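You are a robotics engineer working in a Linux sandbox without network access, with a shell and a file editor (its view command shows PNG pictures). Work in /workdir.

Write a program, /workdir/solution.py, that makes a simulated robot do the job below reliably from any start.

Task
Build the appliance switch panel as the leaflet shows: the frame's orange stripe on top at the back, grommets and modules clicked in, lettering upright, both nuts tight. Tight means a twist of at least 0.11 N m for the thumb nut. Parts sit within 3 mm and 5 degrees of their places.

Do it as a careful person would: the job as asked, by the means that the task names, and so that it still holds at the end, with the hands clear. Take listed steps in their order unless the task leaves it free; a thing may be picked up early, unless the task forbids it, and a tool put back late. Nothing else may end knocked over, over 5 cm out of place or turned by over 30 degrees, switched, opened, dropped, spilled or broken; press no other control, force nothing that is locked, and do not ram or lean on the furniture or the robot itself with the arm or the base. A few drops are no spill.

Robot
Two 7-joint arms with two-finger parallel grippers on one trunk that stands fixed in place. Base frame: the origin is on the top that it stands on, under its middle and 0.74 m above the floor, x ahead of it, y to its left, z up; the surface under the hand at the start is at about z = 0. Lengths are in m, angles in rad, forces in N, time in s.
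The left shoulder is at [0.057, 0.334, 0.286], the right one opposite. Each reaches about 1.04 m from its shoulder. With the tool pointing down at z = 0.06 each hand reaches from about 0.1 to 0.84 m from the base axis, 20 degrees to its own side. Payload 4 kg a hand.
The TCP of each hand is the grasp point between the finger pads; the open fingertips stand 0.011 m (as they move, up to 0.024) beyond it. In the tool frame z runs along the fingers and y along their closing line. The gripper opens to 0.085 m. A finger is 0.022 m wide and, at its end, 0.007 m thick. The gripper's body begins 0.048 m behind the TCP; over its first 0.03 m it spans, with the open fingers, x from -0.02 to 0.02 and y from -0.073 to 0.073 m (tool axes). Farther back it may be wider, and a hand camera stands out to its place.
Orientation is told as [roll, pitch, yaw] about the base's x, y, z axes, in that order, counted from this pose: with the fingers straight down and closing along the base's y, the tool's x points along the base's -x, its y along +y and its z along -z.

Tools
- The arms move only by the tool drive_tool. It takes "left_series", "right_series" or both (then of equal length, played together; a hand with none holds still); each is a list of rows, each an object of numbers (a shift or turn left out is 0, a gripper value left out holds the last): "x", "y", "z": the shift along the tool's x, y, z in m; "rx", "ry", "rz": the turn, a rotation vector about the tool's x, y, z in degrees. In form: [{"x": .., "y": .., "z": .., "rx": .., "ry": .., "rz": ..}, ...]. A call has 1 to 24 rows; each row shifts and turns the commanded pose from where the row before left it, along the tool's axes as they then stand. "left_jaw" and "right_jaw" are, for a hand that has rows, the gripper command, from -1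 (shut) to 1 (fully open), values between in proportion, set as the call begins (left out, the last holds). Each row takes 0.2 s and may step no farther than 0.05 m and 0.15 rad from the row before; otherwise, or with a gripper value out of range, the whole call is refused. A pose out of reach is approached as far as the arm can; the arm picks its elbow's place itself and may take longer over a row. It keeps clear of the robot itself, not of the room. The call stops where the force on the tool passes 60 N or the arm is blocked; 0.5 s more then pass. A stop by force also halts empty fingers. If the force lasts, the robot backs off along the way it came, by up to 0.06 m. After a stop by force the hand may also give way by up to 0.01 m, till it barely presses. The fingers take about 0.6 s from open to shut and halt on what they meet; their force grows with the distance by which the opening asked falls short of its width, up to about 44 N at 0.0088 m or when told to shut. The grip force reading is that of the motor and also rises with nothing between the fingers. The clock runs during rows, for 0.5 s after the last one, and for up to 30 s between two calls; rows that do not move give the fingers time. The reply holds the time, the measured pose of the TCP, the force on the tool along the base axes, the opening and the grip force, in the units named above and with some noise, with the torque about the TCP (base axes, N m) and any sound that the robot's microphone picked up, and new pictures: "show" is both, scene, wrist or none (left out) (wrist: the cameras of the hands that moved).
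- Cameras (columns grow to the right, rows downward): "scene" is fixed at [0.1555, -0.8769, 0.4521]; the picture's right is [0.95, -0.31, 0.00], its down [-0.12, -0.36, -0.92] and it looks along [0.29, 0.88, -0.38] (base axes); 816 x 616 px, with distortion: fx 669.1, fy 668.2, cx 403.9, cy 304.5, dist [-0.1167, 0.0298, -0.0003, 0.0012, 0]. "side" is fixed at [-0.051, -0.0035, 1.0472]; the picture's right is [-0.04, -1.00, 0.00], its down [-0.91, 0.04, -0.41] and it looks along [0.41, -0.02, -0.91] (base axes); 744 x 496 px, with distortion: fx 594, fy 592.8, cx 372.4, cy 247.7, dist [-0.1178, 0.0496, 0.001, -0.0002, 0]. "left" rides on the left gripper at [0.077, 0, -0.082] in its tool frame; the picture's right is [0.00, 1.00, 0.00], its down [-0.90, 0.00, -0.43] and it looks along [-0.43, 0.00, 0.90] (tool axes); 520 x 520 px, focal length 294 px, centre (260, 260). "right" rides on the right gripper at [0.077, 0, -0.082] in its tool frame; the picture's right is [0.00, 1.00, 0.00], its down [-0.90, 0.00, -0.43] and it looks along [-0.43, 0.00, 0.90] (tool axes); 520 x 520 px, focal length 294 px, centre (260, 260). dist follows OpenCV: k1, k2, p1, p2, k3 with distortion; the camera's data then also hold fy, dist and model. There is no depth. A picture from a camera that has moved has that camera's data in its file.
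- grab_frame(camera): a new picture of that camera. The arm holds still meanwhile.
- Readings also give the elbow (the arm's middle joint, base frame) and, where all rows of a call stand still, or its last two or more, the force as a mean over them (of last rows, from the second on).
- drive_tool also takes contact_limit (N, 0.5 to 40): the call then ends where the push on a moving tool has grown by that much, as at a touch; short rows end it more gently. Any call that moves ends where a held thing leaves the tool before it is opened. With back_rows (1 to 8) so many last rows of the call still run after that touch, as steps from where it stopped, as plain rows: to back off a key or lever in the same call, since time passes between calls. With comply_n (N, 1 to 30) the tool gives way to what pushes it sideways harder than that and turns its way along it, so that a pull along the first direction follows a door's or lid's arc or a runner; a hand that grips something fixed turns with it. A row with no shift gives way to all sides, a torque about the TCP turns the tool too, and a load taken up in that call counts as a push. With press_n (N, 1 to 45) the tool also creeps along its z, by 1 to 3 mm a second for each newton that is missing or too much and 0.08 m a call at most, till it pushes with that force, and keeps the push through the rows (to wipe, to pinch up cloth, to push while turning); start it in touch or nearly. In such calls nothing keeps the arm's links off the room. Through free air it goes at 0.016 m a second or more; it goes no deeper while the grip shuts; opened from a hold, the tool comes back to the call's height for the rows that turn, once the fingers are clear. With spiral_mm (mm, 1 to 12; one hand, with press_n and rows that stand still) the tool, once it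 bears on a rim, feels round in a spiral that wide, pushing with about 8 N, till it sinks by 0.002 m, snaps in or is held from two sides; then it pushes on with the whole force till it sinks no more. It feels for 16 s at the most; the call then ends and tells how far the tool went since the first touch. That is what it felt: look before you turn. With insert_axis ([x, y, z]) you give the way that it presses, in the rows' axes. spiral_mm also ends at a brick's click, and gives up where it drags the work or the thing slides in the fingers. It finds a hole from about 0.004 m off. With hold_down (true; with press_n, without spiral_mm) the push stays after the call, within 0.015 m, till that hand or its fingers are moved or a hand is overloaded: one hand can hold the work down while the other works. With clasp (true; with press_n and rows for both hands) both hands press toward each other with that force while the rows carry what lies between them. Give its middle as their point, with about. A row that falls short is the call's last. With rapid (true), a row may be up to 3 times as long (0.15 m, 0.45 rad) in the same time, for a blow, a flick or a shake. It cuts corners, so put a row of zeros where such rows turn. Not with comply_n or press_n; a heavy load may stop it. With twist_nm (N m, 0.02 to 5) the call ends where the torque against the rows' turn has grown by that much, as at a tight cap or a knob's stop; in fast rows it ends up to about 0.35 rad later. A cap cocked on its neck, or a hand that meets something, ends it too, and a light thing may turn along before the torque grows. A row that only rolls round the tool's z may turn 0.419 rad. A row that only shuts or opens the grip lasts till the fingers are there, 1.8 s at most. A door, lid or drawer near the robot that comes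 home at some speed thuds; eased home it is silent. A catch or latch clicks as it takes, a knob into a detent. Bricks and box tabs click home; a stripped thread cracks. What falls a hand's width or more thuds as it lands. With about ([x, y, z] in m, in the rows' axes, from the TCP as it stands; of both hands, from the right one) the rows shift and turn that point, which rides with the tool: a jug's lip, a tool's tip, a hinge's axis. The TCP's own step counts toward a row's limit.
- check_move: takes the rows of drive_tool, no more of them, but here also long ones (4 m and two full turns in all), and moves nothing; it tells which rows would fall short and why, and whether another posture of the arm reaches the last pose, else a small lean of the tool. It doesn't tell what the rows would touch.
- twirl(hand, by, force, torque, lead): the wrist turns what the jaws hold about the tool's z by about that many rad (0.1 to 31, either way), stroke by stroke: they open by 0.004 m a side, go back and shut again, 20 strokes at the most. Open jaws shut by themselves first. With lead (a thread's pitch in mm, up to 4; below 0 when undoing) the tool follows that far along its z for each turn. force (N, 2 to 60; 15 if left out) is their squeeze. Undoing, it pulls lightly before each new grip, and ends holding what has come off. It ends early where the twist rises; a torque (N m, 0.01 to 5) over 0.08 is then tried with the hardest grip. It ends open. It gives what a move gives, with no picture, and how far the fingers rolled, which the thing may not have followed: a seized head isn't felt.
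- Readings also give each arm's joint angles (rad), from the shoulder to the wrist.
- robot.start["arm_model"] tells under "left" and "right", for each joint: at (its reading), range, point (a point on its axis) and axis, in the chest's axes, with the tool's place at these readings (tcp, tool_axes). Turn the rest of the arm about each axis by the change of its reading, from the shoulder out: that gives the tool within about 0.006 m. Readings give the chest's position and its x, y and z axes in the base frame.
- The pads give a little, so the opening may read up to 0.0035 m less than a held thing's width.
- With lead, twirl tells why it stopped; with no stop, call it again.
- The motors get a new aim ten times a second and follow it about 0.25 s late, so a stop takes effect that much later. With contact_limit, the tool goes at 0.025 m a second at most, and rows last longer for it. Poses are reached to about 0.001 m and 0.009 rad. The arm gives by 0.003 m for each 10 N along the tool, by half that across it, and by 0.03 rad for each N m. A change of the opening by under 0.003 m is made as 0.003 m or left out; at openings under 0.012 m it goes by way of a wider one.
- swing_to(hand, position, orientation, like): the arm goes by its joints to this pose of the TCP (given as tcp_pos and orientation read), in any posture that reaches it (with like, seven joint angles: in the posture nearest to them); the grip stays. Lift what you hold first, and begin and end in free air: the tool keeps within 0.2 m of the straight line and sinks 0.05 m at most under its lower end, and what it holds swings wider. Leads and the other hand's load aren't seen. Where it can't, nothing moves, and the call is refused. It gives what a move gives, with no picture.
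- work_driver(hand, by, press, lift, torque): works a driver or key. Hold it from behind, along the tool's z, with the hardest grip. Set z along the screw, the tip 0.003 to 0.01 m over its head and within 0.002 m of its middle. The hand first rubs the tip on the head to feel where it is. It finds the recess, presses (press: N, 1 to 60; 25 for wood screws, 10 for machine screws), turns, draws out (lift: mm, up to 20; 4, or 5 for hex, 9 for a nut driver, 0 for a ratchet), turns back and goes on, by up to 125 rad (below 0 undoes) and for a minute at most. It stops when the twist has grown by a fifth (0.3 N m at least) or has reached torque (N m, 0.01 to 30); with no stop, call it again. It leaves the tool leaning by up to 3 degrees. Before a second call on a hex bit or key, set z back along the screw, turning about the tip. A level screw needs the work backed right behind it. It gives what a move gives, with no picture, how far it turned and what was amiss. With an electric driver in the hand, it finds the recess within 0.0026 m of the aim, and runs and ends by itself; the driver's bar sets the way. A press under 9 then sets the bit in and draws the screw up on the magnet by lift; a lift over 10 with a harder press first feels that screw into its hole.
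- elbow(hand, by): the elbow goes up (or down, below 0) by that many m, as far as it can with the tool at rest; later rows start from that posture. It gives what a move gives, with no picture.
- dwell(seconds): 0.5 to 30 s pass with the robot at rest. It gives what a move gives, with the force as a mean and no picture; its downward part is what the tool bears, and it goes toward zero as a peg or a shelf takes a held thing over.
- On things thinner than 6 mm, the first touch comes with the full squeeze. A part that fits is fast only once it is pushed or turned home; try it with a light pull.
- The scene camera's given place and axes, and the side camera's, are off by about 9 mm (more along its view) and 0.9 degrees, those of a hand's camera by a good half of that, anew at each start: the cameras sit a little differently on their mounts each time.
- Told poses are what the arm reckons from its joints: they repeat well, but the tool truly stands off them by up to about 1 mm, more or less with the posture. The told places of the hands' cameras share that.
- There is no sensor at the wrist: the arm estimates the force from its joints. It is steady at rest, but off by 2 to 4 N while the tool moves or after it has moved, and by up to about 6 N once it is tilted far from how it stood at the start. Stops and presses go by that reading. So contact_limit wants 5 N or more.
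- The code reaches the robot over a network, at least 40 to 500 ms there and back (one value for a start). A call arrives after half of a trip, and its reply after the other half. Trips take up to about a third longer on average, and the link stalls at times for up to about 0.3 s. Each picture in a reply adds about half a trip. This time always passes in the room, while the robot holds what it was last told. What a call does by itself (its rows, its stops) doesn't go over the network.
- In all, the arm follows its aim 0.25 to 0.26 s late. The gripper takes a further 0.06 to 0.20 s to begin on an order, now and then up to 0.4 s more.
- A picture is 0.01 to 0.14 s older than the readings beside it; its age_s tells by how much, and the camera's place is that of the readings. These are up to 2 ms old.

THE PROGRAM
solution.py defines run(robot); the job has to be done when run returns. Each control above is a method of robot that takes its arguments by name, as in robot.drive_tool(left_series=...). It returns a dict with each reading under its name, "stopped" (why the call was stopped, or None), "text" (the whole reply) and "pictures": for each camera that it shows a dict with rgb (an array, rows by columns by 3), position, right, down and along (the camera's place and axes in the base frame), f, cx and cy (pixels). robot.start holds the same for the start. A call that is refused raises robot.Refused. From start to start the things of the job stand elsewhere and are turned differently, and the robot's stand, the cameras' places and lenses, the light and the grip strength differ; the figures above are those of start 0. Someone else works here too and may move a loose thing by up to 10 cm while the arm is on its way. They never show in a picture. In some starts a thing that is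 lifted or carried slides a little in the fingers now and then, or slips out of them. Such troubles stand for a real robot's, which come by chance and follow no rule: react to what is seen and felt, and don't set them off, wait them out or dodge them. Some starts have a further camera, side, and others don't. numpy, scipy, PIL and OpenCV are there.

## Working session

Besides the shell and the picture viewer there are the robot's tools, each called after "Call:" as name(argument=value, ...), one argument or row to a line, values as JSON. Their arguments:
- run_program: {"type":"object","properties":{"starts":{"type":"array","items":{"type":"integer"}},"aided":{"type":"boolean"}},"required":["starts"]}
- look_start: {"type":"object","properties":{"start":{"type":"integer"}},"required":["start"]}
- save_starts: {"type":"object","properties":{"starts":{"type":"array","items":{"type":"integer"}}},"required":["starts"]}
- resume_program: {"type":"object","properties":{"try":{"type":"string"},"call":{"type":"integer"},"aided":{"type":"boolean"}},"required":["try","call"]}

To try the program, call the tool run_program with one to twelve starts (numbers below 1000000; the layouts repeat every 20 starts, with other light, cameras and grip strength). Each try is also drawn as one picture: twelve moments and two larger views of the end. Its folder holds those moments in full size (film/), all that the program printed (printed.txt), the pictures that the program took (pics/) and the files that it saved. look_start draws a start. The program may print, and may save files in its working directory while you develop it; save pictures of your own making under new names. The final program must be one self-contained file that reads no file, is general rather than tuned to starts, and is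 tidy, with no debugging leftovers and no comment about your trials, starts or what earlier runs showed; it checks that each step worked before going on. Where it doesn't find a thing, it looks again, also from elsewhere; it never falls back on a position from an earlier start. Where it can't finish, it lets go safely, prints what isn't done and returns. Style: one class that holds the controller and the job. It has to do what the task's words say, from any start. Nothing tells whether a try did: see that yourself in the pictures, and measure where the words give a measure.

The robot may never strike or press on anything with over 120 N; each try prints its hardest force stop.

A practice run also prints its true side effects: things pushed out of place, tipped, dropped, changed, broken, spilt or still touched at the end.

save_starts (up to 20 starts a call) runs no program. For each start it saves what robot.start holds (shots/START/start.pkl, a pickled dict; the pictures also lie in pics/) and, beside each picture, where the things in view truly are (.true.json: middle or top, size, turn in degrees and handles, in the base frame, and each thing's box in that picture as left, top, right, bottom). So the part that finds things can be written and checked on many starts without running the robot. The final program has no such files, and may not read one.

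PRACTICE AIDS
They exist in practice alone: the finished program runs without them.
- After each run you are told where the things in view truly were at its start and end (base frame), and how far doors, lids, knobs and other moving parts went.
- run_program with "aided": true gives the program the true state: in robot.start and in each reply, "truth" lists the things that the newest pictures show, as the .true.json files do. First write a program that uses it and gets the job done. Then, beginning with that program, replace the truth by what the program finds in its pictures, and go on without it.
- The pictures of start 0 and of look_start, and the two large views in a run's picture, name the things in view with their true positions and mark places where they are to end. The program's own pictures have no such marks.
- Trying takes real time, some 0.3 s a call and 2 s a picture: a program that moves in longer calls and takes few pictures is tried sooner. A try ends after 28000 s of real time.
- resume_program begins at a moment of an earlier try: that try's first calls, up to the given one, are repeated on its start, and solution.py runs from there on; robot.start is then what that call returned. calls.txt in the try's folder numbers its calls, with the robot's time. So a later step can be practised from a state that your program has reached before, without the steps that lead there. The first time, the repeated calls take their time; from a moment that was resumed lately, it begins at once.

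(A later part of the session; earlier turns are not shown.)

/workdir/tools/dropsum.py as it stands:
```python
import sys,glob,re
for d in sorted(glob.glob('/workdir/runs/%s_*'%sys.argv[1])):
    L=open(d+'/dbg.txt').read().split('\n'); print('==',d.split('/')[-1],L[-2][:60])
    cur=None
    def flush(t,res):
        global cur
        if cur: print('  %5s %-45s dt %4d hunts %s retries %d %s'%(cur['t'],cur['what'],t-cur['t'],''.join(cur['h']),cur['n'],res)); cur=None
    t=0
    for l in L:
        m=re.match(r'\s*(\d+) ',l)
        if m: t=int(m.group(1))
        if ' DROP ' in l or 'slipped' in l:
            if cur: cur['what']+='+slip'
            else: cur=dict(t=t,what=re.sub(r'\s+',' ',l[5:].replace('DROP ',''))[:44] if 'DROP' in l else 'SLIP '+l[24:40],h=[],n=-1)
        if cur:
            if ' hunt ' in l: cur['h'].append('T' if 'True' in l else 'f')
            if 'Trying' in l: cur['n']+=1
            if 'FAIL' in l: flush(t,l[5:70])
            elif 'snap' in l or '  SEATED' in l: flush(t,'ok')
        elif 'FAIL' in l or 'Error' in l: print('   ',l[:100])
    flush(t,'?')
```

Call:
run_program(
  starts=[112,113,114,115,116,117,118,119,122,125,129,131],
  aided=true,
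)

```text
start 112: the program ran to its end; ended at 2091 s after 1082 calls; force stops 0; side effects: none; picture: runs/029_start112/film.png
truly, at the start (base frame, m): grid frame middle [0.225, -0.202, 0.012], turned -94.0 degrees; brown fuse carrier middle [0.332, 0.484, 0.016], turned 128.0 degrees; red fuse carrier middle [0.528, 0.346, 0.016], turned 135.0 degrees; brown fuse carrier middle [0.182, -0.074, 0.016], turned 134.0 degrees; red fuse carrier middle [0.201, 0.203, 0.016], turned -28.0 degrees; brass cover plate middle [0.495, -0.199, 0.017], turned -85.0 degrees; cable grommet middle [0.165, -0.024, 0.009], turned 56.0 degrees; cable grommet middle [0.364, -0.084, 0.009], turned 137.0 degrees; blue rocker module middle [0.494, 0.265, 0.012], turned -66.0 degrees; fuse module middle [0.355, 0.205, 0.012], turned 92.0 degrees; yellow rocker module middle [0.558, 0.445, 0.012], turned -161.0 degrees; fuse module middle [0.313, 0.304, 0.012], turned 115.0 degrees; green rocker module middle [0.508, 0.16, 0.012], turned -172.0 degrees; fuse module middle [0.386, 0.333, 0.018], turned -77.0 degrees; black rocker module middle [0.407, 0.385, 0.02], turned -107.0 degrees; fuse module middle [0.253, 0.409, 0.012], turned -130.0 degrees
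truly, at the end (base frame, m): grid frame middle [0.366, 0.059, 0.062], turned -90.0 degrees; brown fuse carrier middle [0.335, 0.046, 0.076], turned 90.0 degrees; red fuse carrier middle [0.335, 0.073, 0.076], turned 89.0 degrees; brown fuse carrier middle [0.334, 0.098, 0.076], turned 90.0 degrees; red fuse carrier middle [0.334, 0.021, 0.076], turned -92.0 degrees; brass cover plate middle [0.366, 0.06, 0.067], turned -90.0 degrees; cable grommet middle [0.365, 0.086, 0.024], turned -162.0 degrees; blue rocker module middle [0.397, 0.098, 0.064], turned -90.0 degrees; fuse module middle [0.335, 0.021, 0.062], turned 89.0 degrees; yellow rocker module middle [0.397, 0.072, 0.064], turned -90.0 degrees; fuse module middle [0.335, 0.047, 0.062], turned 90.0 degrees; green rocker module middle [0.397, 0.046, 0.064], turned -90.0 degrees; fuse module middle [0.335, 0.099, 0.062], turned -90.0 degrees; black rocker module middle [0.397, 0.02, 0.064], turned -90.0 degrees; fuse module middle [0.335, 0.073, 0.062], turned -90.0 degrees; thumb nut middle [0.365, 0.121, 0.081], turned -177.0 degrees
fitted 18

start 113: the program ran to its end; ended at 2193 s after 1150 calls; force stops 0; side effects: none; picture: runs/029_start113/film.png
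truly, at the start (base frame, m): grid frame middle [0.231, -0.193, 0.018], turned -87.0 degrees; brown fuse carrier middle [0.11, 0.183, 0.016], turned -64.0 degrees; red fuse carrier middle [0.282, 0.395, 0.016], turned 51.0 degrees; brown fuse carrier middle [0.19, 0.048, 0.016], turned -43.0 degrees; red fuse carrier middle [0.463, 0.365, 0.016], turned 128.0 degrees; brass cover plate middle [0.451, -0.141, 0.017], turned -88.0 degrees; cable grommet middle [0.223, -0.023, 0.009], turned -31.0 degrees; cable grommet middle [0.321, -0.043, 0.009], turned -49.0 degrees; blue rocker module middle [0.43, 0.29, 0.012], turned 112.0 degrees; fuse module middle [0.22, 0.281, 0.012], turned -154.0 degrees; yellow rocker module middle [0.447, 0.435, 0.012], turned -76.0 degrees; fuse module middle [0.352, 0.275, 0.018], turned -59.0 degrees; green rocker module middle [0.449, 0.186, 0.012], turned -73.0 degrees; fuse module middle [0.296, 0.343, 0.018], turned -109.0 degrees; black rocker module middle [0.399, 0.363, 0.02], turned -72.0 degrees; fuse module middle [0.18, 0.403, 0.012], turned 81.0 degrees
truly, at the end (base frame, m): grid frame middle [0.315, 0.111, 0.062], turned -90.0 degrees; brown fuse carrier middle [0.284, 0.098, 0.076], turned -91.0 degrees; red fuse carrier middle [0.285, 0.124, 0.076], turned 90.0 degrees; brown fuse carrier middle [0.284, 0.15, 0.076], turned -92.0 degrees; red fuse carrier middle [0.284, 0.072, 0.076], turned 90.0 degrees; brass cover plate middle [0.315, 0.111, 0.067], turned -90.0 degrees; cable grommet middle [0.315, 0.136, 0.024], turned 28.0 degrees; cable grommet middle [0.315, 0.084, 0.024], turned -124.0 degrees; blue rocker module middle [0.347, 0.15, 0.064], turned -90.0 degrees; fuse module middle [0.284, 0.098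, 0.062], turned -91.0 degrees; yellow rocker module middle [0.346, 0.124, 0.064], turned -90.0 degrees; fuse module middle [0.285, 0.15, 0.062], turned -90.0 degrees; green rocker module middle [0.346, 0.098, 0.064], turned -91.0 degrees; fuse module middle [0.284, 0.124, 0.062], turned 90.0 degrees; black rocker module middle [0.346, 0.072, 0.064], turned -90.0 degrees; fuse module middle [0.284, 0.072, 0.062], turned 90.0 degrees
fitted 18

start 114: the program ran to its end; ended at 2567 s after 1334 calls; force stops 0; side effects: none; picture: runs/029_start114/film.png
truly, at the start (base frame, m): grid frame middle [0.247, -0.309, 0.014], turned -92.0 degrees; brown fuse carrier middle [0.545, -0.008, 0.016], turned -154.0 degrees; red fuse carrier middle [0.396, 0.241, 0.016], turned 168.0 degrees; brown fuse carrier middle [0.656, 0.237, 0.016], turned -168.0 degrees; red fuse carrier middle [0.621, 0.287, 0.016], turned 101.0 degrees; brass cover plate middle [0.496, -0.303, 0.017], turned -92.0 degrees; cable grommet middle [0.216, -0.099, 0.009], turned 129.0 degrees; cable grommet middle [0.502, -0.125, 0.009], turned -180.0 degrees; blue rocker module middle [0.513, 0.153, 0.012], turned 98.0 degrees; fuse module middle [0.326, 0.124, 0.018], turned -81.0 degrees; yellow rocker module middle [0.393, 0.407, 0.012], turned 179.0 degrees; fuse module middle [0.422, 0.171, 0.018], turned -80.0 degrees; green rocker module middle [0.448, 0.108, 0.012], turned -22.0 degrees; fuse module middle [0.258, 0.256, 0.018], turned -63.0 degrees; black rocker module middle [0.489, 0.224, 0.02], turned -117.0 degrees; fuse module middle [0.434, 0.308, 0.012], turned -162.0 degrees
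truly, at the end (base frame, m): grid frame middle [0.366, -0.041, 0.062], turned -90.0 degrees; brown fuse carrier middle [0.334, -0.001, 0.076], turned -91.0 degrees; red fuse carrier middle [0.335, -0.08, 0.076], turned 88.0 degrees; brown fuse carrier middle [0.01, -0.278, 0.006], turned 69.0 degrees; brass cover plate middle [0.366, -0.041, 0.067], turned -90.0 degrees; cable grommet middle [0.365, -0.014, 0.024], turned 38.0 degrees; cable grommet middle [0.365, -0.066, 0.024], turned -55.0 degrees; blue rocker module middle [0.397, -0.002, 0.064], turned -90.0 degrees; fuse module middle [0.335, -0.028, 0.062], turned -90.0 degrees; yellow rocker module middle [0.397, -0.028, 0.064], turned -90.0 degrees; fuse module middle [0.335, -0.002, 0.062], turned -90.0 degrees; green rocker module middle [0.397, -0.054, 0.064], turned -90.0 degrees; fuse module middle [0.335, -0.08, 0.062], turned -90.0 degrees; black rocker module middle [0.397, -0.08, 0.064], turned -90.0 degrees; fuse module middle [0.335, -0.054, 0.062], turned -90.0 degrees; thumb nut middle [0.365, -0.1, 0.081], turned 98.0 degrees
fitted 18

start 115: the program ran to its end; ended at 1779 s after 963 calls; force stops 0; side effects: none; picture: runs/029_start115/film.png
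truly, at the start (base frame, m): grid frame middle [0.191, -0.18, 0.014], turned -100.0 degrees; brown fuse carrier middle [0.506, 0.181, 0.016], turned -105.0 degrees; red fuse carrier middle [0.507, 0.248, 0.016], turned 144.0 degrees; brown fuse carrier middle [0.364, -0.032, 0.016], turned 153.0 degrees; red fuse carrier middle [0.213, 0.319, 0.016], turned 169.0 degrees; brass cover plate middle [0.447, -0.148, 0.017], turned -90.0 degrees; cable grommet middle [0.093, 0.066, 0.009], turned 144.0 degrees; cable grommet middle [0.3, -0.043, 0.009], turned 91.0 degrees; blue rocker module middle [0.495, 0.31, 0.02], turned -126.0 degrees; fuse module middle [0.255, 0.262, 0.012], turned -56.0 degrees; yellow rocker module middle [0.51, 0.41, 0.02], turned -88.0 degrees; fuse module middle [0.328, 0.293, 0.012], turned -64.0 degrees; green rocker module middle [0.423, 0.292, 0.02], turned -112.0 degrees; fuse module middle [0.196, 0.394, 0.012], turned -108.0 degrees; black rocker module middle [0.432, 0.37, 0.02], turned -128.0 degrees; fuse module middle [0.359, 0.492, 0.012], turned -94.0 degrees
truly, at the end (base frame, m): grid frame middle [0.316, 0.111, 0.062], turned -90.0 degrees; brown fuse carrier middle [0.285, 0.098, 0.076], turned -90.0 degrees; red fuse carrier middle [0.285, 0.124, 0.076], turned 90.0 degrees; brown fuse carrier middle [0.284, 0.15, 0.076], turned 90.0 degrees; red fuse carrier middle [0.284, 0.072, 0.076], turned 90.0 degrees; brass cover plate middle [0.316, 0.111, 0.067], turned -90.0 degrees; cable grommet middle [0.315, 0.136, 0.024], turned -92.0 degrees; cable grommet middle [0.315, 0.084, 0.024], turned 57.0 degrees; blue rocker module middle [0.347, 0.15, 0.064], turned -90.0 degrees; fuse module middle [0.285, 0.072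, 0.062], turned -90.0 degrees; yellow rocker module middle [0.347, 0.124, 0.064], turned -89.0 degrees; fuse module middle [0.285, 0.098, 0.062], turned 90.0 degrees; green rocker module middle [0.347, 0.098, 0.064], turned -90.0 degrees; fuse module middle [0.285, 0.124, 0.062], turned 90.0 degrees; black rocker module middle [0.347, 0.072, 0.064], turned -90.0 degrees; fuse module middle [0.285, 0.15, 0.062], turned 90.0 degrees
fitted 18

start 116: the program ran to its end; ended at 2313 s after 1233 calls; force stops 0; side effects: none; picture: runs/029_start116/film.png
truly, at the start (base frame, m): grid frame middle [0.319, -0.16, 0.018], turned -84.0 degrees; brown fuse carrier middle [0.219, 0.024, 0.016], turned -34.0 degrees; red fuse carrier middle [0.473, 0.069, 0.016], turned 169.0 degrees; brown fuse carrier middle [0.487, 0.13, 0.016], turned -14.0 degrees; red fuse carrier middle [0.527, 0.084, 0.016], turned -36.0 degrees; brass cover plate middle [0.497, -0.147, 0.017], turned -100.0 degrees; cable grommet middle [0.185, 0.086, 0.009], turned -35.0 degrees; cable grommet middle [0.295, -0.024, 0.009], turned 5.0 degrees; blue rocker module middle [0.545, 0.341, 0.012], turned 121.0 degrees; fuse module middle [0.333, 0.256, 0.012], turned -85.0 degrees; yellow rocker module middle [0.449, 0.47, 0.012], turned 37.0 degrees; fuse module middle [0.396, 0.312, 0.012], turned -86.0 degrees; green rocker module middle [0.471, 0.303, 0.012], turned 35.0 degrees; fuse module middle [0.247, 0.355, 0.012], turned 157.0 degrees; black rocker module middle [0.464, 0.387, 0.012], turned 149.0 degrees; fuse module middle [0.274, 0.508, 0.012], turned 104.0 degrees
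truly, at the end (base frame, m): grid frame middle [0.365, 0.111, 0.062], turned -90.0 degrees; brown fuse carrier middle [0.334, 0.098, 0.076], turned -90.0 degrees; red fuse carrier middle [0.334, 0.124, 0.076], turned 90.0 degrees; brown fuse carrier middle [0.334, 0.15, 0.076], turned -91.0 degrees; red fuse carrier middle [0.334, 0.072, 0.076], turned -90.0 degrees; brass cover plate middle [0.365, 0.11, 0.067], turned -90.0 degrees; cable grommet middle [0.365, 0.136, 0.024], turned 54.0 degrees; cable grommet middle [0.365, 0.084, 0.024], turned 68.0 degrees; blue rocker module middle [0.396, 0.15, 0.064], turned -90.0 degrees; fuse module middle [0.334, 0.098, 0.062], turned -90.0 degrees; yellow rocker module middle [0.396, 0.124, 0.064], turned -90.0 degrees; fuse module middle [0.334, 0.15, 0.062], turned -90.0 degrees; green rocker module middle [0.396, 0.098, 0.064], turned -90.0 degrees; fuse module middle [0.334, 0.124, 0.062], turned 90.0 degrees; black rocker module middle [0.396, 0.072, 0.064], turned -90.0 degrees; fuse module middle [0.334, 0.072, 0.062], turned 90.0 degrees
fitted 18

start 117: the program ran to its end; ended at 1594 s after 871 calls; force stops 0; side effects: none; picture: runs/029_start117/film.png
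truly, at the start (base frame, m): grid frame middle [0.325, -0.285, 0.018], turned -78.0 degrees; brown fuse carrier middle [0.565, 0.159, 0.016], turned 24.0 degrees; red fuse carrier middle [0.323, 0.315, 0.016], turned 10.0 degrees; brown fuse carrier middle [0.536, 0.019, 0.016], turned 124.0 degrees; red fuse carrier middle [0.329, 0.404, 0.016], turned 78.0 degrees; brass cover plate middle [0.498, -0.239, 0.017], turned -89.0 degrees; cable grommet middle [0.195, -0.006, 0.009], turned -83.0 degrees; cable grommet middle [0.386, -0.167, 0.009], turned -179.0 degrees; blue rocker module middle [0.347, 0.157, 0.02], turned -120.0 degrees; fuse module middle [0.449, 0.143, 0.012], turned -125.0 degrees; yellow rocker module middle [0.418, 0.359, 0.02], turned -124.0 degrees; fuse module middle [0.325, 0.256, 0.018], turned -111.0 degrees; green rocker module middle [0.482, 0.212, 0.012], turned -36.0 degrees; fuse module middle [0.394, 0.28, 0.012], turned 27.0 degrees; black rocker module middle [0.477, 0.291, 0.012], turned -120.0 degrees; fuse module middle [0.23, 0.267, 0.012], turned 154.0 degrees
truly, at the end (base frame, m): grid frame middle [0.365, 0.011, 0.062], turned -90.0 degrees; brown fuse carrier middle [0.333, -0.002, 0.076], turned 90.0 degrees; red fuse carrier middle [0.334, -0.028, 0.076], turned 90.0 degrees; brown fuse carrier middle [0.332, 0.05, 0.086], turned 90.0 degrees; red fuse carrier middle [0.333, 0.024, 0.076], turned 90.0 degrees; brass cover plate middle [0.365, 0.011, 0.067], turned -90.0 degrees; cable grommet middle [0.365, -0.016, 0.024], turned 40.0 degrees; cable grommet middle [0.365, 0.036, 0.024], turned -121.0 degrees; blue rocker module middle [0.396, 0.05, 0.064], turned -90.0 degrees; fuse module middle [0.334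, 0.024, 0.062], turned -90.0 degrees; yellow rocker module middle [0.396, 0.024, 0.064], turned -90.0 degrees; fuse module middle [0.334, 0.05, 0.062], turned -90.0 degrees; green rocker module middle [0.396, -0.002, 0.064], turned -90.0 degrees; fuse module middle [0.334, -0.028, 0.062], turned -90.0 degrees; black rocker module middle [0.396, -0.028, 0.064], turned -90.0 degrees; fuse module middle [0.334, -0.002, 0.062], turned -90.0 degrees
fitted 15

start 118: the program ran to its end; ended at 3058 s after 1484 calls; force stops 24, the hardest at 81 N; side effects: none; picture: runs/029_start118/film.png
truly, at the start (base frame, m): grid frame middle [0.295, -0.304, 0.018], turned -118.0 degrees; brown fuse carrier middle [0.567, 0.078, 0.016], turned -24.0 degrees; red fuse carrier middle [0.142, 0.216, 0.016], turned 62.0 degrees; brown fuse carrier middle [0.267, 0.33, 0.016], turned 23.0 degrees; red fuse carrier middle [0.295, 0.239, 0.016], turned 118.0 degrees; brass cover plate middle [0.49, -0.237, 0.017], turned -95.0 degrees; cable grommet middle [0.174, -0.092, 0.009], turned 80.0 degrees; cable grommet middle [0.325, -0.13, 0.009], turned -174.0 degrees; blue rocker module middle [0.495, 0.198, 0.02], turned -81.0 degrees; fuse module middle [0.326, 0.171, 0.018], turned -97.0 degrees; yellow rocker module middle [0.488, 0.363, 0.02], turned -110.0 degrees; fuse module middle [0.429, 0.211, 0.018], turned -124.0 degrees; green rocker module middle [0.491, 0.082, 0.012], turned 45.0 degrees; fuse module middle [0.349, 0.282, 0.012], turned 7.0 degrees; black rocker module middle [0.472, 0.288, 0.012], turned -126.0 degrees; fuse module middle [0.411, 0.375, 0.012], turned 141.0 degrees
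truly, at the end (base frame, m): grid frame middle [0.365, 0.01, 0.062], turned -90.0 degrees; brown fuse carrier middle [0.335, 0.049, 0.076], turned -92.0 degrees; red fuse carrier middle [0.334, 0.023, 0.076], turned 90.0 degrees; brown fuse carrier middle [0.335, -0.003, 0.076], turned 90.0 degrees; red fuse carrier middle [0.334, -0.029, 0.076], turned 88.0 degrees; brass cover plate middle [0.366, 0.01, 0.067], turned -90.0 degrees; cable grommet middle [0.365, 0.036, 0.024], turned -8.0 degrees; cable grommet middle [0.365, -0.016, 0.024], turned -82.0 degrees; blue rocker module middle [0.397, 0.049, 0.064], turned -90.0 degrees; fuse module middle [0.334, 0.023, 0.062], turned -90.0 degrees; yellow rocker module middle [0.396, 0.023, 0.064], turned -90.0 degrees; fuse module middle [0.335, 0.049, 0.062], turned -90.0 degrees; green rocker module middle [0.396, -0.003, 0.064], turned -91.0 degrees; fuse module middle [0.334, -0.029, 0.062], turned -90.0 degrees; black rocker module middle [0.396, -0.029, 0.064], turned -90.0 degrees; fuse module middle [0.334, -0.003, 0.062], turned 90.0 degrees
fitted 18

start 119: the program ran to its end; ended at 1956 s after 971 calls; force stops 0; side effects: none; picture: runs/029_start119/film.png
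truly, at the start (base frame, m): grid frame middle [0.213, -0.286, 0.018], turned -94.0 degrees; brown fuse carrier middle [0.113, 0.133, 0.016], turned -86.0 degrees; red fuse carrier middle [0.05, 0.209, 0.016], turned -147.0 degrees; brown fuse carrier middle [0.096, -0.026, 0.016], turned -60.0 degrees; red fuse carrier middle [0.455, 0.164, 0.016], turned 135.0 degrees; brass cover plate middle [0.404, -0.249, 0.017], turned -80.0 degrees; cable grommet middle [0.165, -0.134, 0.009], turned -140.0 degrees; cable grommet middle [0.367, -0.114, 0.009], turned -131.0 degrees; blue rocker module middle [0.43, 0.237, 0.02], turned -116.0 degrees; fuse module middle [0.228, 0.197, 0.012], turned 2.0 degrees; yellow rocker module middle [0.517, 0.343, 0.012], turned -171.0 degrees; fuse module middle [0.151, 0.244, 0.012], turned 98.0 degrees; green rocker module middle [0.373, 0.179, 0.02], turned -94.0 degrees; fuse module middle [0.283, 0.276, 0.012], turned 163.0 degrees; black rocker module middle [0.425, 0.293, 0.02], turned -92.0 degrees; fuse module middle [0.296, 0.428, 0.012], turned -11.0 degrees
truly, at the end (base frame, m): grid frame middle [0.265, 0.01, 0.062], turned -90.0 degrees; brown fuse carrier middle [0.234, 0.049, 0.076], turned -91.0 degrees; red fuse carrier middle [0.234, -0.029, 0.076], turned 90.0 degrees; brown fuse carrier middle [0.234, -0.002, 0.076], turned -90.0 degrees; red fuse carrier middle [0.234, 0.024, 0.076], turned 90.0 degrees; brass cover plate middle [0.266, 0.01, 0.067], turned -90.0 degrees; cable grommet middle [0.265, -0.016, 0.024], turned 122.0 degrees; cable grommet middle [0.265, 0.036, 0.024], turned -161.0 degrees; blue rocker module middle [0.296, 0.049, 0.064], turned -90.0 degrees; fuse module middle [0.234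, -0.002, 0.062], turned 90.0 degrees; yellow rocker module middle [0.296, 0.023, 0.064], turned -90.0 degrees; fuse module middle [0.234, 0.024, 0.062], turned -90.0 degrees; green rocker module middle [0.296, -0.003, 0.064], turned -90.0 degrees; fuse module middle [0.234, 0.05, 0.062], turned 90.0 degrees; black rocker module middle [0.296, -0.029, 0.064], turned -90.0 degrees; fuse module middle [0.234, -0.028, 0.062], turned -90.0 degrees
fitted 18

start 122: the program ran to its end; ended at 971 s after 591 calls; force stops 0; side effects: none; picture: runs/029_start122/film.png
truly, at the start (base frame, m): grid frame middle [0.225, -0.238, 0.018], turned -85.0 degrees; brown fuse carrier middle [0.376, 0.099, 0.016], turned 35.0 degrees; red fuse carrier middle [0.189, 0.51, 0.016], turned -94.0 degrees; brown fuse carrier middle [0.139, 0.288, 0.016], turned 55.0 degrees; red fuse carrier middle [0.465, 0.23, 0.016], turned -32.0 degrees; brass cover plate middle [0.401, -0.193, 0.017], turned -93.0 degrees; cable grommet middle [0.168, -0.099, 0.009], turned 15.0 degrees; cable grommet middle [0.245, -0.13, 0.009], turned 24.0 degrees; blue rocker module middle [0.442, 0.143, 0.012], turned 87.0 degrees; fuse module middle [0.327, 0.195, 0.012], turned 19.0 degrees; yellow rocker module middle [0.448, 0.426, 0.012], turned 67.0 degrees; fuse module middle [0.247, 0.283, 0.012], turned 10.0 degrees; green rocker module middle [0.401, 0.209, 0.012], turned 9.0 degrees; fuse module middle [0.324, 0.317, 0.012], turned 147.0 degrees; black rocker module middle [0.412, 0.315, 0.012], turned 17.0 degrees; fuse module middle [0.349, 0.413, 0.012], turned 53.0 degrees
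truly, at the end (base frame, m): grid frame middle [0.263, 0.049, 0.067], turned -83.0 degrees; brown fuse carrier middle [0.376, 0.099, 0.016], turned 35.0 degrees; red fuse carrier middle [0.189, 0.51, 0.016], turned -94.0 degrees; brown fuse carrier middle [0.139, 0.288, 0.016], turned 55.0 degrees; red fuse carrier middle [0.465, 0.23, 0.016], turned -32.0 degrees; brass cover plate middle [0.401, -0.193, 0.017], turned -93.0 degrees; cable grommet middle [0.265, 0.034, 0.024], turned -168.0 degrees; cable grommet middle [0.265, 0.086, 0.024], turned 61.0 degrees; blue rocker module middle [0.442, 0.143, 0.012], turned 87.0 degrees; fuse module middle [0.327, 0.195, 0.012], turned 19.0 degrees; yellow rocker module middle [0.448, 0.426, 0.012], turned 67.0 degrees; fuse module middle [0.247, 0.283, 0.012], turned 10.0 degrees; green rocker module middle [0.401, 0.209, 0.012], turned 9.0 degrees; fuse module middle [0.324, 0.317, 0.012], turned 147.0 degrees; black rocker module middle [0.412, 0.315, 0.012], turned 17.0 degrees; fuse module middle [0.349, 0.413, 0.012], turned 53.0 degrees
fitted 2

start 125: the program ran to its end; ended at 2073 s after 1100 calls; force stops 0; side effects: none; picture: runs/029_start125/film.png
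truly, at the start (base frame, m): grid frame middle [0.207, -0.269, 0.016], turned -91.0 degrees; brown fuse carrier middle [0.434, 0.404, 0.016], turned 53.0 degrees; red fuse carrier middle [0.126, -0.086, 0.016], turned 44.0 degrees; brown fuse carrier middle [0.103, 0.066, 0.016], turned 79.0 degrees; red fuse carrier middle [0.111, -0.041, 0.016], turned -46.0 degrees; brass cover plate middle [0.386, -0.232, 0.015], turned -89.0 degrees; cable grommet middle [0.062, -0.059, 0.009], turned 179.0 degrees; cable grommet middle [0.259, -0.161, 0.009], turned 32.0 degrees; blue rocker module middle [0.435, 0.102, 0.02], turned -115.0 degrees; fuse module middle [0.2, 0.125, 0.012], turned 12.0 degrees; yellow rocker module middle [0.394, 0.325, 0.012], turned -167.0 degrees; fuse module middle [0.34, 0.131, 0.018], turned -56.0 degrees; green rocker module middle [0.402, 0.041, 0.012], turned -81.0 degrees; fuse module middle [0.328, 0.219, 0.012], turned 82.0 degrees; black rocker module middle [0.418, 0.175, 0.012], turned -133.0 degrees; fuse module middle [0.297, 0.292, 0.012], turned 131.0 degrees
truly, at the end (base frame, m): grid frame middle [0.265, -0.04, 0.062], turned -90.0 degrees; brown fuse carrier middle [0.234, -0.001, 0.076], turned -90.0 degrees; red fuse carrier middle [0.233, -0.079, 0.076], turned -90.0 degrees; brown fuse carrier middle [0.234, -0.053, 0.076], turned -90.0 degrees; red fuse carrier middle [0.234, -0.027, 0.076], turned 89.0 degrees; brass cover plate middle [0.265, -0.04, 0.067], turned -91.0 degrees; cable grommet middle [0.265, -0.066, 0.024], turned -30.0 degrees; cable grommet middle [0.265, -0.014, 0.024], turned 34.0 degrees; blue rocker module middle [0.296, -0.001, 0.064], turned -91.0 degrees; fuse module middle [0.234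, -0.053, 0.062], turned 90.0 degrees; yellow rocker module middle [0.296, -0.027, 0.064], turned -91.0 degrees; fuse module middle [0.234, -0.001, 0.062], turned -91.0 degrees; green rocker module middle [0.296, -0.053, 0.064], turned -90.0 degrees; fuse module middle [0.234, -0.079, 0.062], turned -90.0 degrees; black rocker module middle [0.296, -0.079, 0.064], turned -90.0 degrees; fuse module middle [0.234, -0.027, 0.062], turned -90.0 degrees
fitted 18

start 129: the program ran to its end; ended at 2416 s after 1184 calls; force stops 0; side effects: none; picture: runs/029_start129/film.png
truly, at the start (base frame, m): grid frame middle [0.446, -0.294, 0.018], turned -51.0 degrees; brown fuse carrier middle [0.339, 0.104, 0.016], turned -170.0 degrees; red fuse carrier middle [-0.075, 0.093, 0.016], turned -101.0 degrees; brown fuse carrier middle [0.214, 0.035, 0.016], turned 3.0 degrees; red fuse carrier middle [0.208, 0.315, 0.016], turned -23.0 degrees; brass cover plate middle [0.562, -0.138, 0.017], turned -45.0 degrees; cable grommet middle [0.375, -0.188, 0.009], turned 167.0 degrees; cable grommet middle [0.324, -0.225, 0.009], turned -57.0 degrees; blue rocker module middle [0.265, 0.238, 0.012], turned -147.0 degrees; fuse module middle [0.102, 0.041, 0.012], turned -57.0 degrees; yellow rocker module middle [0.012, 0.195, 0.02], turned -37.0 degrees; fuse module middle [0.13, 0.114, 0.018], turned -44.0 degrees; green rocker module middle [0.283, 0.137, 0.012], turned -104.0 degrees; fuse module middle [0.097, 0.165, 0.012], turned 126.0 degrees; black rocker module middle [0.149, 0.199, 0.02], turned -35.0 degrees; fuse module middle [0.033, 0.111, 0.012], turned 95.0 degrees
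truly, at the end (base frame, m): grid frame middle [0.286, -0.052, 0.062], turned -45.0 degrees; brown fuse carrier middle [0.273, -0.084, 0.076], turned 135.0 degrees; red fuse carrier middle [0.255, -0.065, 0.076], turned 135.0 degrees; brown fuse carrier middle [0.236, -0.046, 0.076], turned -46.0 degrees; red fuse carrier middle [0.291, -0.102, 0.076], turned -45.0 degrees; brass cover plate middle [0.287, -0.053, 0.067], turned -45.0 degrees; cable grommet middle [0.268, -0.035, 0.024], turned 122.0 degrees; cable grommet middle [0.305, -0.071, 0.024], turned -103.0 degrees; blue rocker module middle [0.281, -0.003, 0.064], turned -45.0 degrees; fuse module middle [0.292, -0.102, 0.062], turned -45.0 degrees; yellow rocker module middle [0.299, -0.021, 0.064], turned -46.0 degrees; fuse module middle [0.237, -0.046, 0.062], turned -45.0 degrees; green rocker module middle [0.317, -0.04, 0.064], turned -45.0 degrees; fuse module middle [0.255, -0.065, 0.062], turned -45.0 degrees; black rocker module middle [0.336, -0.058, 0.064], turned -45.0 degrees; fuse module middle [0.273, -0.083, 0.062], turned 135.0 degrees
fitted 18

start 131: the program ran to its end; ended at 2390 s after 1127 calls; force stops 0; side effects: none; picture: runs/029_start131/film.png
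truly, at the start (base frame, m): grid frame middle [0.245, -0.155, 0.018], turned -101.0 degrees; brown fuse carrier middle [0.306, 0.557, 0.016], turned -74.0 degrees; red fuse carrier middle [0.498, 0.323, 0.016], turned -179.0 degrees; brown fuse carrier middle [0.176, 0.053, 0.016], turned 90.0 degrees; red fuse carrier middle [0.385, 0.226, 0.016], turned 156.0 degrees; brass cover plate middle [0.434, -0.143, 0.017], turned -85.0 degrees; cable grommet middle [0.18, -0.019, 0.009], turned -84.0 degrees; cable grommet middle [0.452, 0.09, 0.009], turned 69.0 degrees; blue rocker module middle [0.419, 0.336, 0.02], turned -111.0 degrees; fuse module middle [0.275, 0.239, 0.018], turned -92.0 degrees; yellow rocker module middle [0.456, 0.487, 0.012], turned 81.0 degrees; fuse module middle [0.228, 0.319, 0.012], turned -175.0 degrees; green rocker module middle [0.471, 0.268, 0.012], turned -94.0 degrees; fuse module middle [0.349, 0.361, 0.012], turned -110.0 degrees; black rocker module middle [0.413, 0.409, 0.012], turned -173.0 degrees; fuse module middle [0.211, 0.421, 0.012], turned -163.0 degrees
truly, at the end (base frame, m): grid frame middle [0.316, 0.11, 0.062], turned -90.0 degrees; brown fuse carrier middle [0.306, 0.557, 0.016], turned -74.0 degrees; red fuse carrier middle [0.498, 0.323, 0.016], turned -179.0 degrees; brown fuse carrier middle [0.176, 0.053, 0.016], turned 90.0 degrees; red fuse carrier middle [0.385, 0.226, 0.016], turned 156.0 degrees; brass cover plate middle [0.434, -0.143, 0.017], turned -85.0 degrees; cable grommet middle [0.315, 0.136, 0.024], turned -170.0 degrees; cable grommet middle [0.458, 0.129, 0.009], turned 52.0 degrees; blue rocker module middle [0.347, 0.149, 0.064], turned -90.0 degrees; fuse module middle [0.285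, 0.149, 0.062], turned -90.0 degrees; yellow rocker module middle [0.347, 0.123, 0.064], turned -90.0 degrees; fuse module middle [0.228, 0.319, 0.012], turned -175.0 degrees; green rocker module middle [0.347, 0.097, 0.064], turned -90.0 degrees; fuse module middle [0.285, 0.123, 0.062], turned -90.0 degrees; black rocker module middle [0.347, 0.071, 0.064], turned -90.0 degrees; fuse module middle [0.591, -0.057, 0.015], turned -22.0 degrees
fitted 9
```

```bash
cd /workdir; python3 tools/dropsum.py 029 | cut -c1-150
```

```text
== 029_start112 2091 END fitted 18 pics 119 real 2811 cpu 155
    277 panel grommet at [ 26. 0. 130.]               dt   73 hunts T retries 0 ok
   1148 route red carrier at [ -79. -101. 153.]       dt  184 hunts T retries 0 ok
   1383 route nut at [-10. 110. 140.]                 dt  295 hunts T retries 0 ok
   1706 panel nut at [ 50. -13. 141.]                 dt  369 hunts T retries 0 ok
== 029_start113 2193 END fitted 18 pics 127 real 2858 cpu 149
    202 route grommet at [-26. 0. 128.]               dt  112 hunts T retries 0 ok
    895 panel fuse module at [-59. -51. 151.]         dt  139 hunts T retries 0 ok
   1126 route fuse module at [-283. -40. 86.]         dt   85 hunts  retries 0 ok
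   1281 route red carrier at [-105. 78. 153.]         dt   70 hunts  retries 0 ok
   1492 panel cover at [ 24. 14. 143.]                dt   75 hunts T retries 0 ok
   1833 route nut at [ 19. 85. 141.]                  dt  344 hunts T retries 0 ok
== 029_start114 2567 END fitted 18 pics 152 real 3486 cpu 406
    186 route grommet at [ 62. 117. 96.]              dt   52 hunts  retries 0 ok
    293 route grommet at [-145. -137. 115.]           dt  111 hunts  retries 0 ok
    806 panel fuse module at [ -5. -28. 156.]         dt  121 hunts T retries 0 ok
    981 panel fuse module at [ 38. -31. 149.]         dt   87 hunts T retries 0 ok
   1087 panel brown carrier at [-40. -31. 149.]       dt  136 hunts T retries 0 ok
   1254 panel red carrier at [ 11. -43. 143.]         dt  140 hunts T retries 0 ok
   1450 panel brown carrier at [ 55. -70. 148.]       dt  170 hunts fT retries 0 FAIL no hand can take the brown carrier
   1731 route cover at [ 31. 30. 140.]                dt   57 hunts T retries 0 ok
   1807 route nut at [-53. 90. 139.]                  dt  338 hunts T retries 0 ok
   2166 panel nut at [ 62. -1. 141.]                  dt  386 hunts T retries 0 ok
== 029_start115 1779 END fitted 18 pics 109 real 2668 cpu 282
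    191 panel grommet at [-28. -22. 140.]             dt   86 hunts T retries 0 ok
    293 route grommet at [101. -5. 139.]+slip         dt  125 hunts T retries 1 ok
    604 route fuse module at [-381. 86. 88.]          dt   64 hunts  retries 0 ok
    844 route fuse module at [156. -28. 136.]         dt  129 hunts f retries 0 ok
   1442 panel nut at [ 38. 25. 132.]                  dt  323 hunts f retries 0 ok
== 029_start116 2313 END fitted 18 pics 130 real 3320 cpu 341
    135 route grommet at [-26. 0. 127.]               dt  114 hunts T retries 0 ok
    306 panel grommet at [ 49. 63. 133.]+slip         dt  122 hunts T retries 1 ok
    625 route green rocker at [-191. 108. 86.]        dt   63 hunts  retries 0 ok
   1060 panel brown carrier at [-40. -32. 148.]       dt  135 hunts T retries 0 ok
   1211 panel red carrier at [ -7. -77. 143.]         dt   92 hunts f retries 0 ok
   1380 route red carrier at [ -23. -188. 86.]+slip   dt  397 hunts T retries 2 ok
== 029_start117 1594 END fitted 15 pics 108 real 2204 cpu 282
    240 route grommet at [ 11. -102. 106.]            dt   63 hunts T retries 0 ok
    362 route blue rocker at [-65. 20. 157.]          dt  183 hunts T retries 0 ok
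   1073 panel brown carrier at [-38. -31. 146.]       dt  176 hunts fT retries 0 FAIL no hand can take the brown carrier
    1585 FAIL no hand can take the cover
== 029_start118 3058 END fitted 18 pics 163 real 3795 cpu 295
    159 route grommet at [ 15. -3. 138.]+slip         dt  664 hunts TTTTTT retries 9 ok
    848 route grommet at [ 61. -7. 140.]              dt  188 hunts T retries 0 ok
   1137 route yellow rocker at [-314. 127. 157.]      dt   82 hunts  retries 0 ok
   1756 route red carrier at [-13. -30. 142.]         dt  207 hunts f retries 0 ok
   2165 panel cover at [-19. -28. 148.]               dt   91 hunts T retries 0 ok
   2276 route nut at [-24. 79. 140.]                  dt  346 hunts T retries 0 ok
   2703 panel nut at [ 68. 0. 130.]                   dt  341 hunts T retries 0 ok
== 029_start119 1956 END fitted 18 pics 94 real 2542 cpu 103
    264 route grommet at [ 34. 41. 113.]              dt   82 hunts T retries 0 ok
    388 route grommet at [135. -89. 139.]             dt   71 hunts  retries 0 ok
    888 route fuse module at [-186. -1. 86.]          dt  116 hunts  retries 0 ok
   1447 route nut at [-47. 145. 138.]                 dt  256 hunts  retries 0 ok
== 029_start122  971 END fitted 2 pics 75 real 1368 cpu 153
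    294 route grommet at [145. 57. 139.]              dt   29 hunts  retries 0 ok
    358 route grommet at [118. -56. 140.]             dt  235 hunts  retries 2 ok
    632 route frame at [ 0. 31. 119.]                 dt  325 hunts ffff retries 0 FAIL the frame was not found
== 029_start125 2073 END fitted 18 pics 106 real 2882 cpu 178
    347 route frame at [151. 2. 137.]                 dt   63 hunts  retries 0 ok
    426 route blue rocker at [-54. 60. 137.]          dt  140 hunts T retries 0 ok
    965 route fuse module at [-151. -63. 86.]         dt  104 hunts  retries 0 ok
   1155 route brown carrier at [-39. -31. 143.]       dt  133 hunts T retries 0 ok
   1776 panel nut at [ 60. -1. 132.]                  dt  282 hunts T retries 0 ok
== 029_start129 2416 END fitted 18 pics 116 real 3216 cpu 178
    563 route yellow rocker at [-61. 171. 95.]        dt  151 hunts  retries 0 ok
    877 route fuse module at [-146. 4. 158.]          dt  111 hunts  retries 0 ok
   1079 route fuse module at [-201. 51. 87.]          dt  143 hunts  retries 0 ok
   1249 SLIP fuse module slip                         dt  124 hunts  retries 0 ok
   1393 route brown carrier at [-38. -30. 142.]       dt  133 hunts f retries 0 ok
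   2109 route nut at [ 61. 1. 129.]                   dt  290 hunts T retries 0 ok
== 029_start131 2390 END fitted 9 pics 138 real 3195 cpu 616
    150 route grommet at [ 17. 125. 93.]              dt  442 hunts TTTT retries 3 ok
    689 SLIP grommet slipped +slip                    dt  795 hunts T retries 10 FAIL the grommet could not be fitted
   1713 panel green rocker at [ 48. -29. 151.]        dt   94 hunts T retries 0 ok
   1832 route black rocker at [-288. 133. 87.]        dt   76 hunts  retries 0 ok
   1946 panel fuse module at [-39. -31. 158.]         dt  105 hunts T retries 0 ok
   2185 panel fuse module at [ 28. -2. 153.]+slip     dt  186 hunts TT retries 2 FAIL no hand can take the fuse module
```

```bash
cd /workdir; sed -n 2,75p runs/029_start118/dbg.txt | cut -c1-150 | awk '!/no route/' | head -56
```

```text
 138 PLAN grommet grommet@[ 325 -130]^1.0 left direct cost 0.0 lean 0
 155   picked gap 26.0 fit moved 0.4 #13
 159   heard in cross thud
 159 DROP route grommet at [ 15.  -3. 138.]
Trying again, since dropped.
 203   hunt grommet [361.8  -4.7   0. ] True #14-18
 203   recovered grommet [361.8  -4.7   0. ] 0 ['grommet@[173 -92]^1.0 z-0', 'grommet@[327  63]^-1.0 z37']
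 203 PLAN grommet grommet@[327  63]^-1.0 left STAGE cost 46.9 lean 30
 253   stop in pick stopped in row 1 (left hand): the force on the tool changed by as much as was asked; the commanded pose now li
Trying again, since the grommet was caught on something.
 286   hunt grommet [338.3  62.5   0. ] True #20-24
 286   recovered grommet [338.3  62.5   0. ] 0 ['grommet@[173 -92]^1.0 z-0', 'grommet@[327  64]^-1.0 z37']
 286 PLAN grommet grommet@[327  64]^-1.0 left FREE cost 37.5 lean 0
 314   stop in pick stopped in row 1 (left hand): the force on the tool changed by as much as was asked; the commanded pose now li
Trying again, since the grommet was caught on something.
 352   hunt grommet [326.7  64.2   0. ] True #26-30
 352   recovered grommet [326.7  64.2   0. ] 0 ['grommet@[173 -92]^1.0 z-0', 'grommet@[327  66]^1.0 z19']
 352 PLAN grommet grommet@[327  66]^1.0 left direct cost 27.5 lean 7
 387   stop in pick stopped in row 1 (left hand): the force on the tool changed by as much as was asked; the commanded pose now li
Trying again, since the grommet was caught on something.
 422   hunt grommet [328.2  62.2   0. ] True #32-36
 422   recovered grommet [328.2  62.2   0. ] 0 ['grommet@[173 -92]^1.0 z-0', 'grommet@[330  65]^1.0 z19']
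 422 PLAN grommet grommet@[330  65]^1.0 right direct cost 30.4 lean 6
 479   stop in pick stopped in row 2 (right hand): the force on the tool changed by as much as was asked; the commanded pose now l
Trying again, since the fingers met something on the way to the grommet.
 480 PLAN grommet grommet@[329  65]^1.0 right direct cost 31.7 lean 6
Trying again, since the grommet looked different from close by.
 492 PLAN grommet grommet@[330  65]^1.0 right direct cost 29.3 lean 5
 509   stop in pick stopped in row 2 (right hand): the force on the tool changed by as much as was asked; the commanded pose now l
Trying again, since the fingers met something on the way to the grommet.
 510 PLAN grommet grommet@[329  65]^1.0 right direct cost 29.3 lean 5
Trying again, since the grommet looked different from close by.
 522 PLAN grommet grommet@[328  64]^-1.0 right FREE cost 37.4 lean 0
 545   stop in pick stopped in row 1 (right hand): the force on the tool changed by as much as was asked; the commanded pose now l
Trying again, since the grommet was caught on something.
 605   hunt grommet [329.3  65.    0. ] True #42-46
 605   recovered grommet [329.3  65.    0. ] 0 ['grommet@[173 -92]^1.0 z0', 'grommet@[330  64]^-1.0 z36']
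 605 PLAN grommet grommet@[330  64]^-1.0 right FREE cost 39.5 lean 20
 644   stop in pick stopped in row 1 (right hand): the held thing left the tool; the commanded pose is now the measured one
Trying again, since the grommet slipped out of the fingers.
 645   stop in  stopped in row 2 (right hand): the force on the tool passed its limit at 67 N (the readings are from after the
 647   stop in cross stopped in row 4 (right hand): the force on the tool passed its limit at 75 N (the readings are from after the
 649   stop in cross stopped in row 4 (right hand): the force on the tool passed its limit at 71 N (the readings are from after the
 651   stop in cross stopped in row 3 (right hand): the force on the tool passed its limit at 63 N (the readings are from after the
 653   stop in cross stopped in row 3 (right hand): the force on the tool passed its limit at 75 N (the readings are from after the
 655   stop in cross stopped in row 3 (right hand): the force on the tool passed its limit at 79 N (the readings are from after the
 657   stop in cross stopped in row 4 (right hand): the force on the tool passed its limit at 76 N (the readings are from after the
 659   stop in cross stopped in row 3 (right hand): the force on the tool passed its limit at 81 N (the readings are from after the
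 661   stop in cross stopped in row 4 (right hand): the force on the tool passed its limit at 69 N (the readings are from after the
 663   stop in cross stopped in row 5 (right hand): the arm was blocked (hand on something outside); the commanded pose is now the 
 666   stop in cross stopped in row 4 (right hand): the force on the tool passed its limit at 74 N (the readings are from after the
 668   stop in cross stopped in row 4 (right hand): the force on the tool passed its limit at 74 N (the readings are from after the
 670   stop in cross stopped in row 5 (right hand): the arm was blocked (hand on something outside); the commanded pose is now the 
 672   stop in cross stopped in row 4 (right hand): the force on the tool passed its limit at 71 N (the readings are from after the
 674   stop in cross stopped in row 4 (right hand): the force on the tool passed its limit at 71 N (the readings are from after the
 677   stop in cross stopped in row 5 (right hand): the force on the tool passed its limit at 69 N (the readings are from after the
```

```bash
cd /workdir; sed -n 2,120p runs/029_start131/dbg.txt | cut -c1-140 | head -90
```

```text
 127 PLAN grommet grommet@[451  90]^1.0 left direct cost 0.5 lean 0
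 148   picked gap 26.0 fit moved 1.3 #12
 150 DROP route grommet at [ 17. 125.  93.]
Trying again, since dropped.
 183   hunt grommet [439.1  93.7   0. ] True #13-17
 183   recovered grommet [439.1  93.7   0. ] 0 ['grommet@[178 -21]^1.0 z-0', 'grommet@[440  53]^1.0 z0']
 183 PLAN grommet grommet@[440  53]^1.0 right direct cost 0.7 lean 12
 224   picked gap 26.0 fit moved 0.6 #18
 234   inhand [-0.1  0.4  0.1] [ 0.1  0.4 -0. ] e0.42 #19
 234   seat [-0.  -0.3  0.1] [0. 0. 0.]
 244   lower rise 3.5 [-0.6 -0. ]  stopped in row 1 (right hand):
 247   press {} rise 0.9 [-0.9 -0. ]  None
 249   press {} rise 0.2 [-0.4  0.5]  None
 257   press {} rise -4.9 [ 0.1 -0.2]  None
 258   pushed home 
Trying again, since the grommet does not sit as it should.
 315   hunt grommet [314.4 136.5   0. ] True #20-24
 315   recovered grommet [314.4 136.5   0. ] 0 ['grommet@[178 -21]^1.0 z-0', 'grommet@[312 135]^1.0 z16']
 315 PLAN grommet grommet@[312 135]^1.0 left direct cost 3.0 lean 9
 367   picked gap 26.0 fit moved 0.8 #25
 370   inhand [-1.4  0.1  0.2] [0.  0.3 0. ] e0.44 #26
 370   seat [-0.   0.3  0. ] [ 0.  -0.  -0.1]
 381   lower rise 0.9 [ 0.3 -0.1]  None
 383   press {} rise -0.1 [ 0.5 -0.9]  None
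 385   press {} rise -0.4 [ 0.4 -0.9]  None
 392   stop in push_home stopped in row 1 (left hand): the force on the tool changed by as much as was asked; the commanded pose now li
 394   press {} rise 3.4 [ 1.8 -0.8]  None
 395   pushed home 
Trying again, since the grommet does not sit as it should.
 425   hunt grommet [314.1 136.4   0. ] True #27-31
 425   recovered grommet [314.1 136.4   0. ] 0 ['grommet@[178 -21]^1.0 z-0', 'grommet@[313 136]^1.0 z17']
 425 PLAN grommet grommet@[313 136]^1.0 left direct cost 2.8 lean 8
 449   picked gap 26.0 fit moved 0.3 #32
 451   inhand [-0.9  0.3  0.2] [ 0.2  0.2 -0. ] e0.51 #33
 451   seat [-0.1  0.5 -0. ] [ 0.  -0.  -0.1]
 462   lower rise 2.5 [ 0.4 -0.4]  stopped in row 1 (left hand): 
 464   press {} rise 0.3 [ 1.  -0.2]  None
 466   press {} rise 0.1 [ 0.9 -0.1]  None
 474   press {} rise 1.4 [-0.6 -1.1]  None
 475   pushed home 
Trying again, since the grommet does not sit as it should.
 505   hunt grommet [314.2 136.5   0. ] True #34-38
 505   recovered grommet [314.2 136.5   0. ] 0 ['grommet@[178 -21]^1.0 z-0', 'grommet@[315 136]^-1.0 z35']
 505 PLAN grommet grommet@[315 136]^-1.0 left FREE cost 38.3 lean 0
 544   picked gap 25.7 free moved 0.4 #39
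 554   let go
 559   recovered grommet [465. 125.   0.] 0 ['grommet@[178 -21]^1.0 z-0', 'grommet@[465 124]^-1.0 z18']
 559 PLAN grommet grommet@[178 -21]^1.0 left direct cost 0.7 lean 0
 574   picked gap 25.7 fit moved 2.0 #41
 579   inhand [-0.2 -0.1  0.3] [ 0.   0.5 -0. ] e0.74 #42
 579   seat [ 0.3  0.2 -0. ] [-0. -0. -0.]
 590   lower rise 0.7 [0.1 1. ]  stopped in row 1 (left hand): 
 592   press {} rise -0.5 [-0.1  0.9] snap None
 597 PLAN grommet grommet@[465 124]^-1.0 left STAGE cost 27.1 lean 40
 628   picked gap 25.7 stand moved 0.6 #43
 641   inhand [-0.8 -0.1  0.1] [ 0.   0.3 -0. ] e0.42 #44
 652   set down ['grommet@[288 449]^0.0']
 652 PLAN grommet grommet@[288 449]^0.0 right STAGE cost 10.9 lean 57
 687   picked gap 25.7 stand moved 3.7 #45
 689   stop in cross stopped in row 5 (right hand): the held thing left the tool; the commanded pose is now the measured one
Trying again, since the grommet slipped out of the fingers.
 715   recovered grommet [317.  399.1   0. ] 0 ['grommet@[287 448]^1.0 z0']
 715 PLAN grommet grommet@[287 448]^1.0 left direct cost 2.6 lean 0
 730   picked gap 24.8 fit moved 1.5 #47
 741 DROP panel grommet at [ 27.  -1. 136.]
Trying again, since dropped.
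 764   hunt grommet [313.6  83.7   0. ] True #48-52
 764   recovered grommet [313.6  83.7   0. ] 0 ['grommet@[365 124]^-1.0 z38']
 764 PLAN grommet grommet@[365 124]^-1.0 left FREE cost 36.7 lean 0
 812   picked gap 25.7 free moved 0.8 #53
 822   let go
 828   recovered grommet [465. 125.   0.] 0 ['grommet@[465 125]^-1.0 z18']
 828 PLAN grommet grommet@[465 125]^-1.0 left STAGE cost 27.3 lean 40
 872   picked gap 25.7 stand moved 18.0 #55
 875   inhand [ 0.  -0.   0.3] [-0.   0.1  0. ] e0.99 #56
 883   set down ['grommet@[465 125]^1.0']
 883 PLAN grommet grommet@[465 125]^1.0 left direct cost 0.1 lean 0
Trying again, since the grommet looked different from close by.
 896 PLAN grommet grommet@[465 125]^-1.0 left STAGE cost 27.4 lean 40
 942   picked gap 26.0 stand moved 18.0 #58
 946   inhand [-0.2 -0.  -0. ] [ 0. -0. -0.] e0.99 #59
 954   set down ['grommet@[465 -15]^1.0']
 954 PLAN grommet grommet@[465 -15]^1.0 left direct cost 0.1 lean 0
Trying again, since the grommet looked different from close by.
 967 PLAN grommet grommet@[465 -15]^-1.0 left STAGE cost 27.7 lean 40
1011   picked gap 25.7 stand moved 18.0 #61
1017   inhand [ 0.4  0.  -0.1] [ 0.  0. -0.] e0.99 #62
1026   set down ['grommet@[535 440]^1.0']
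1026 PLAN grommet grommet@[535 440]^1.0 left direct cost 0.1 lean 0
Trying again, since the grommet looked different from close by.
```

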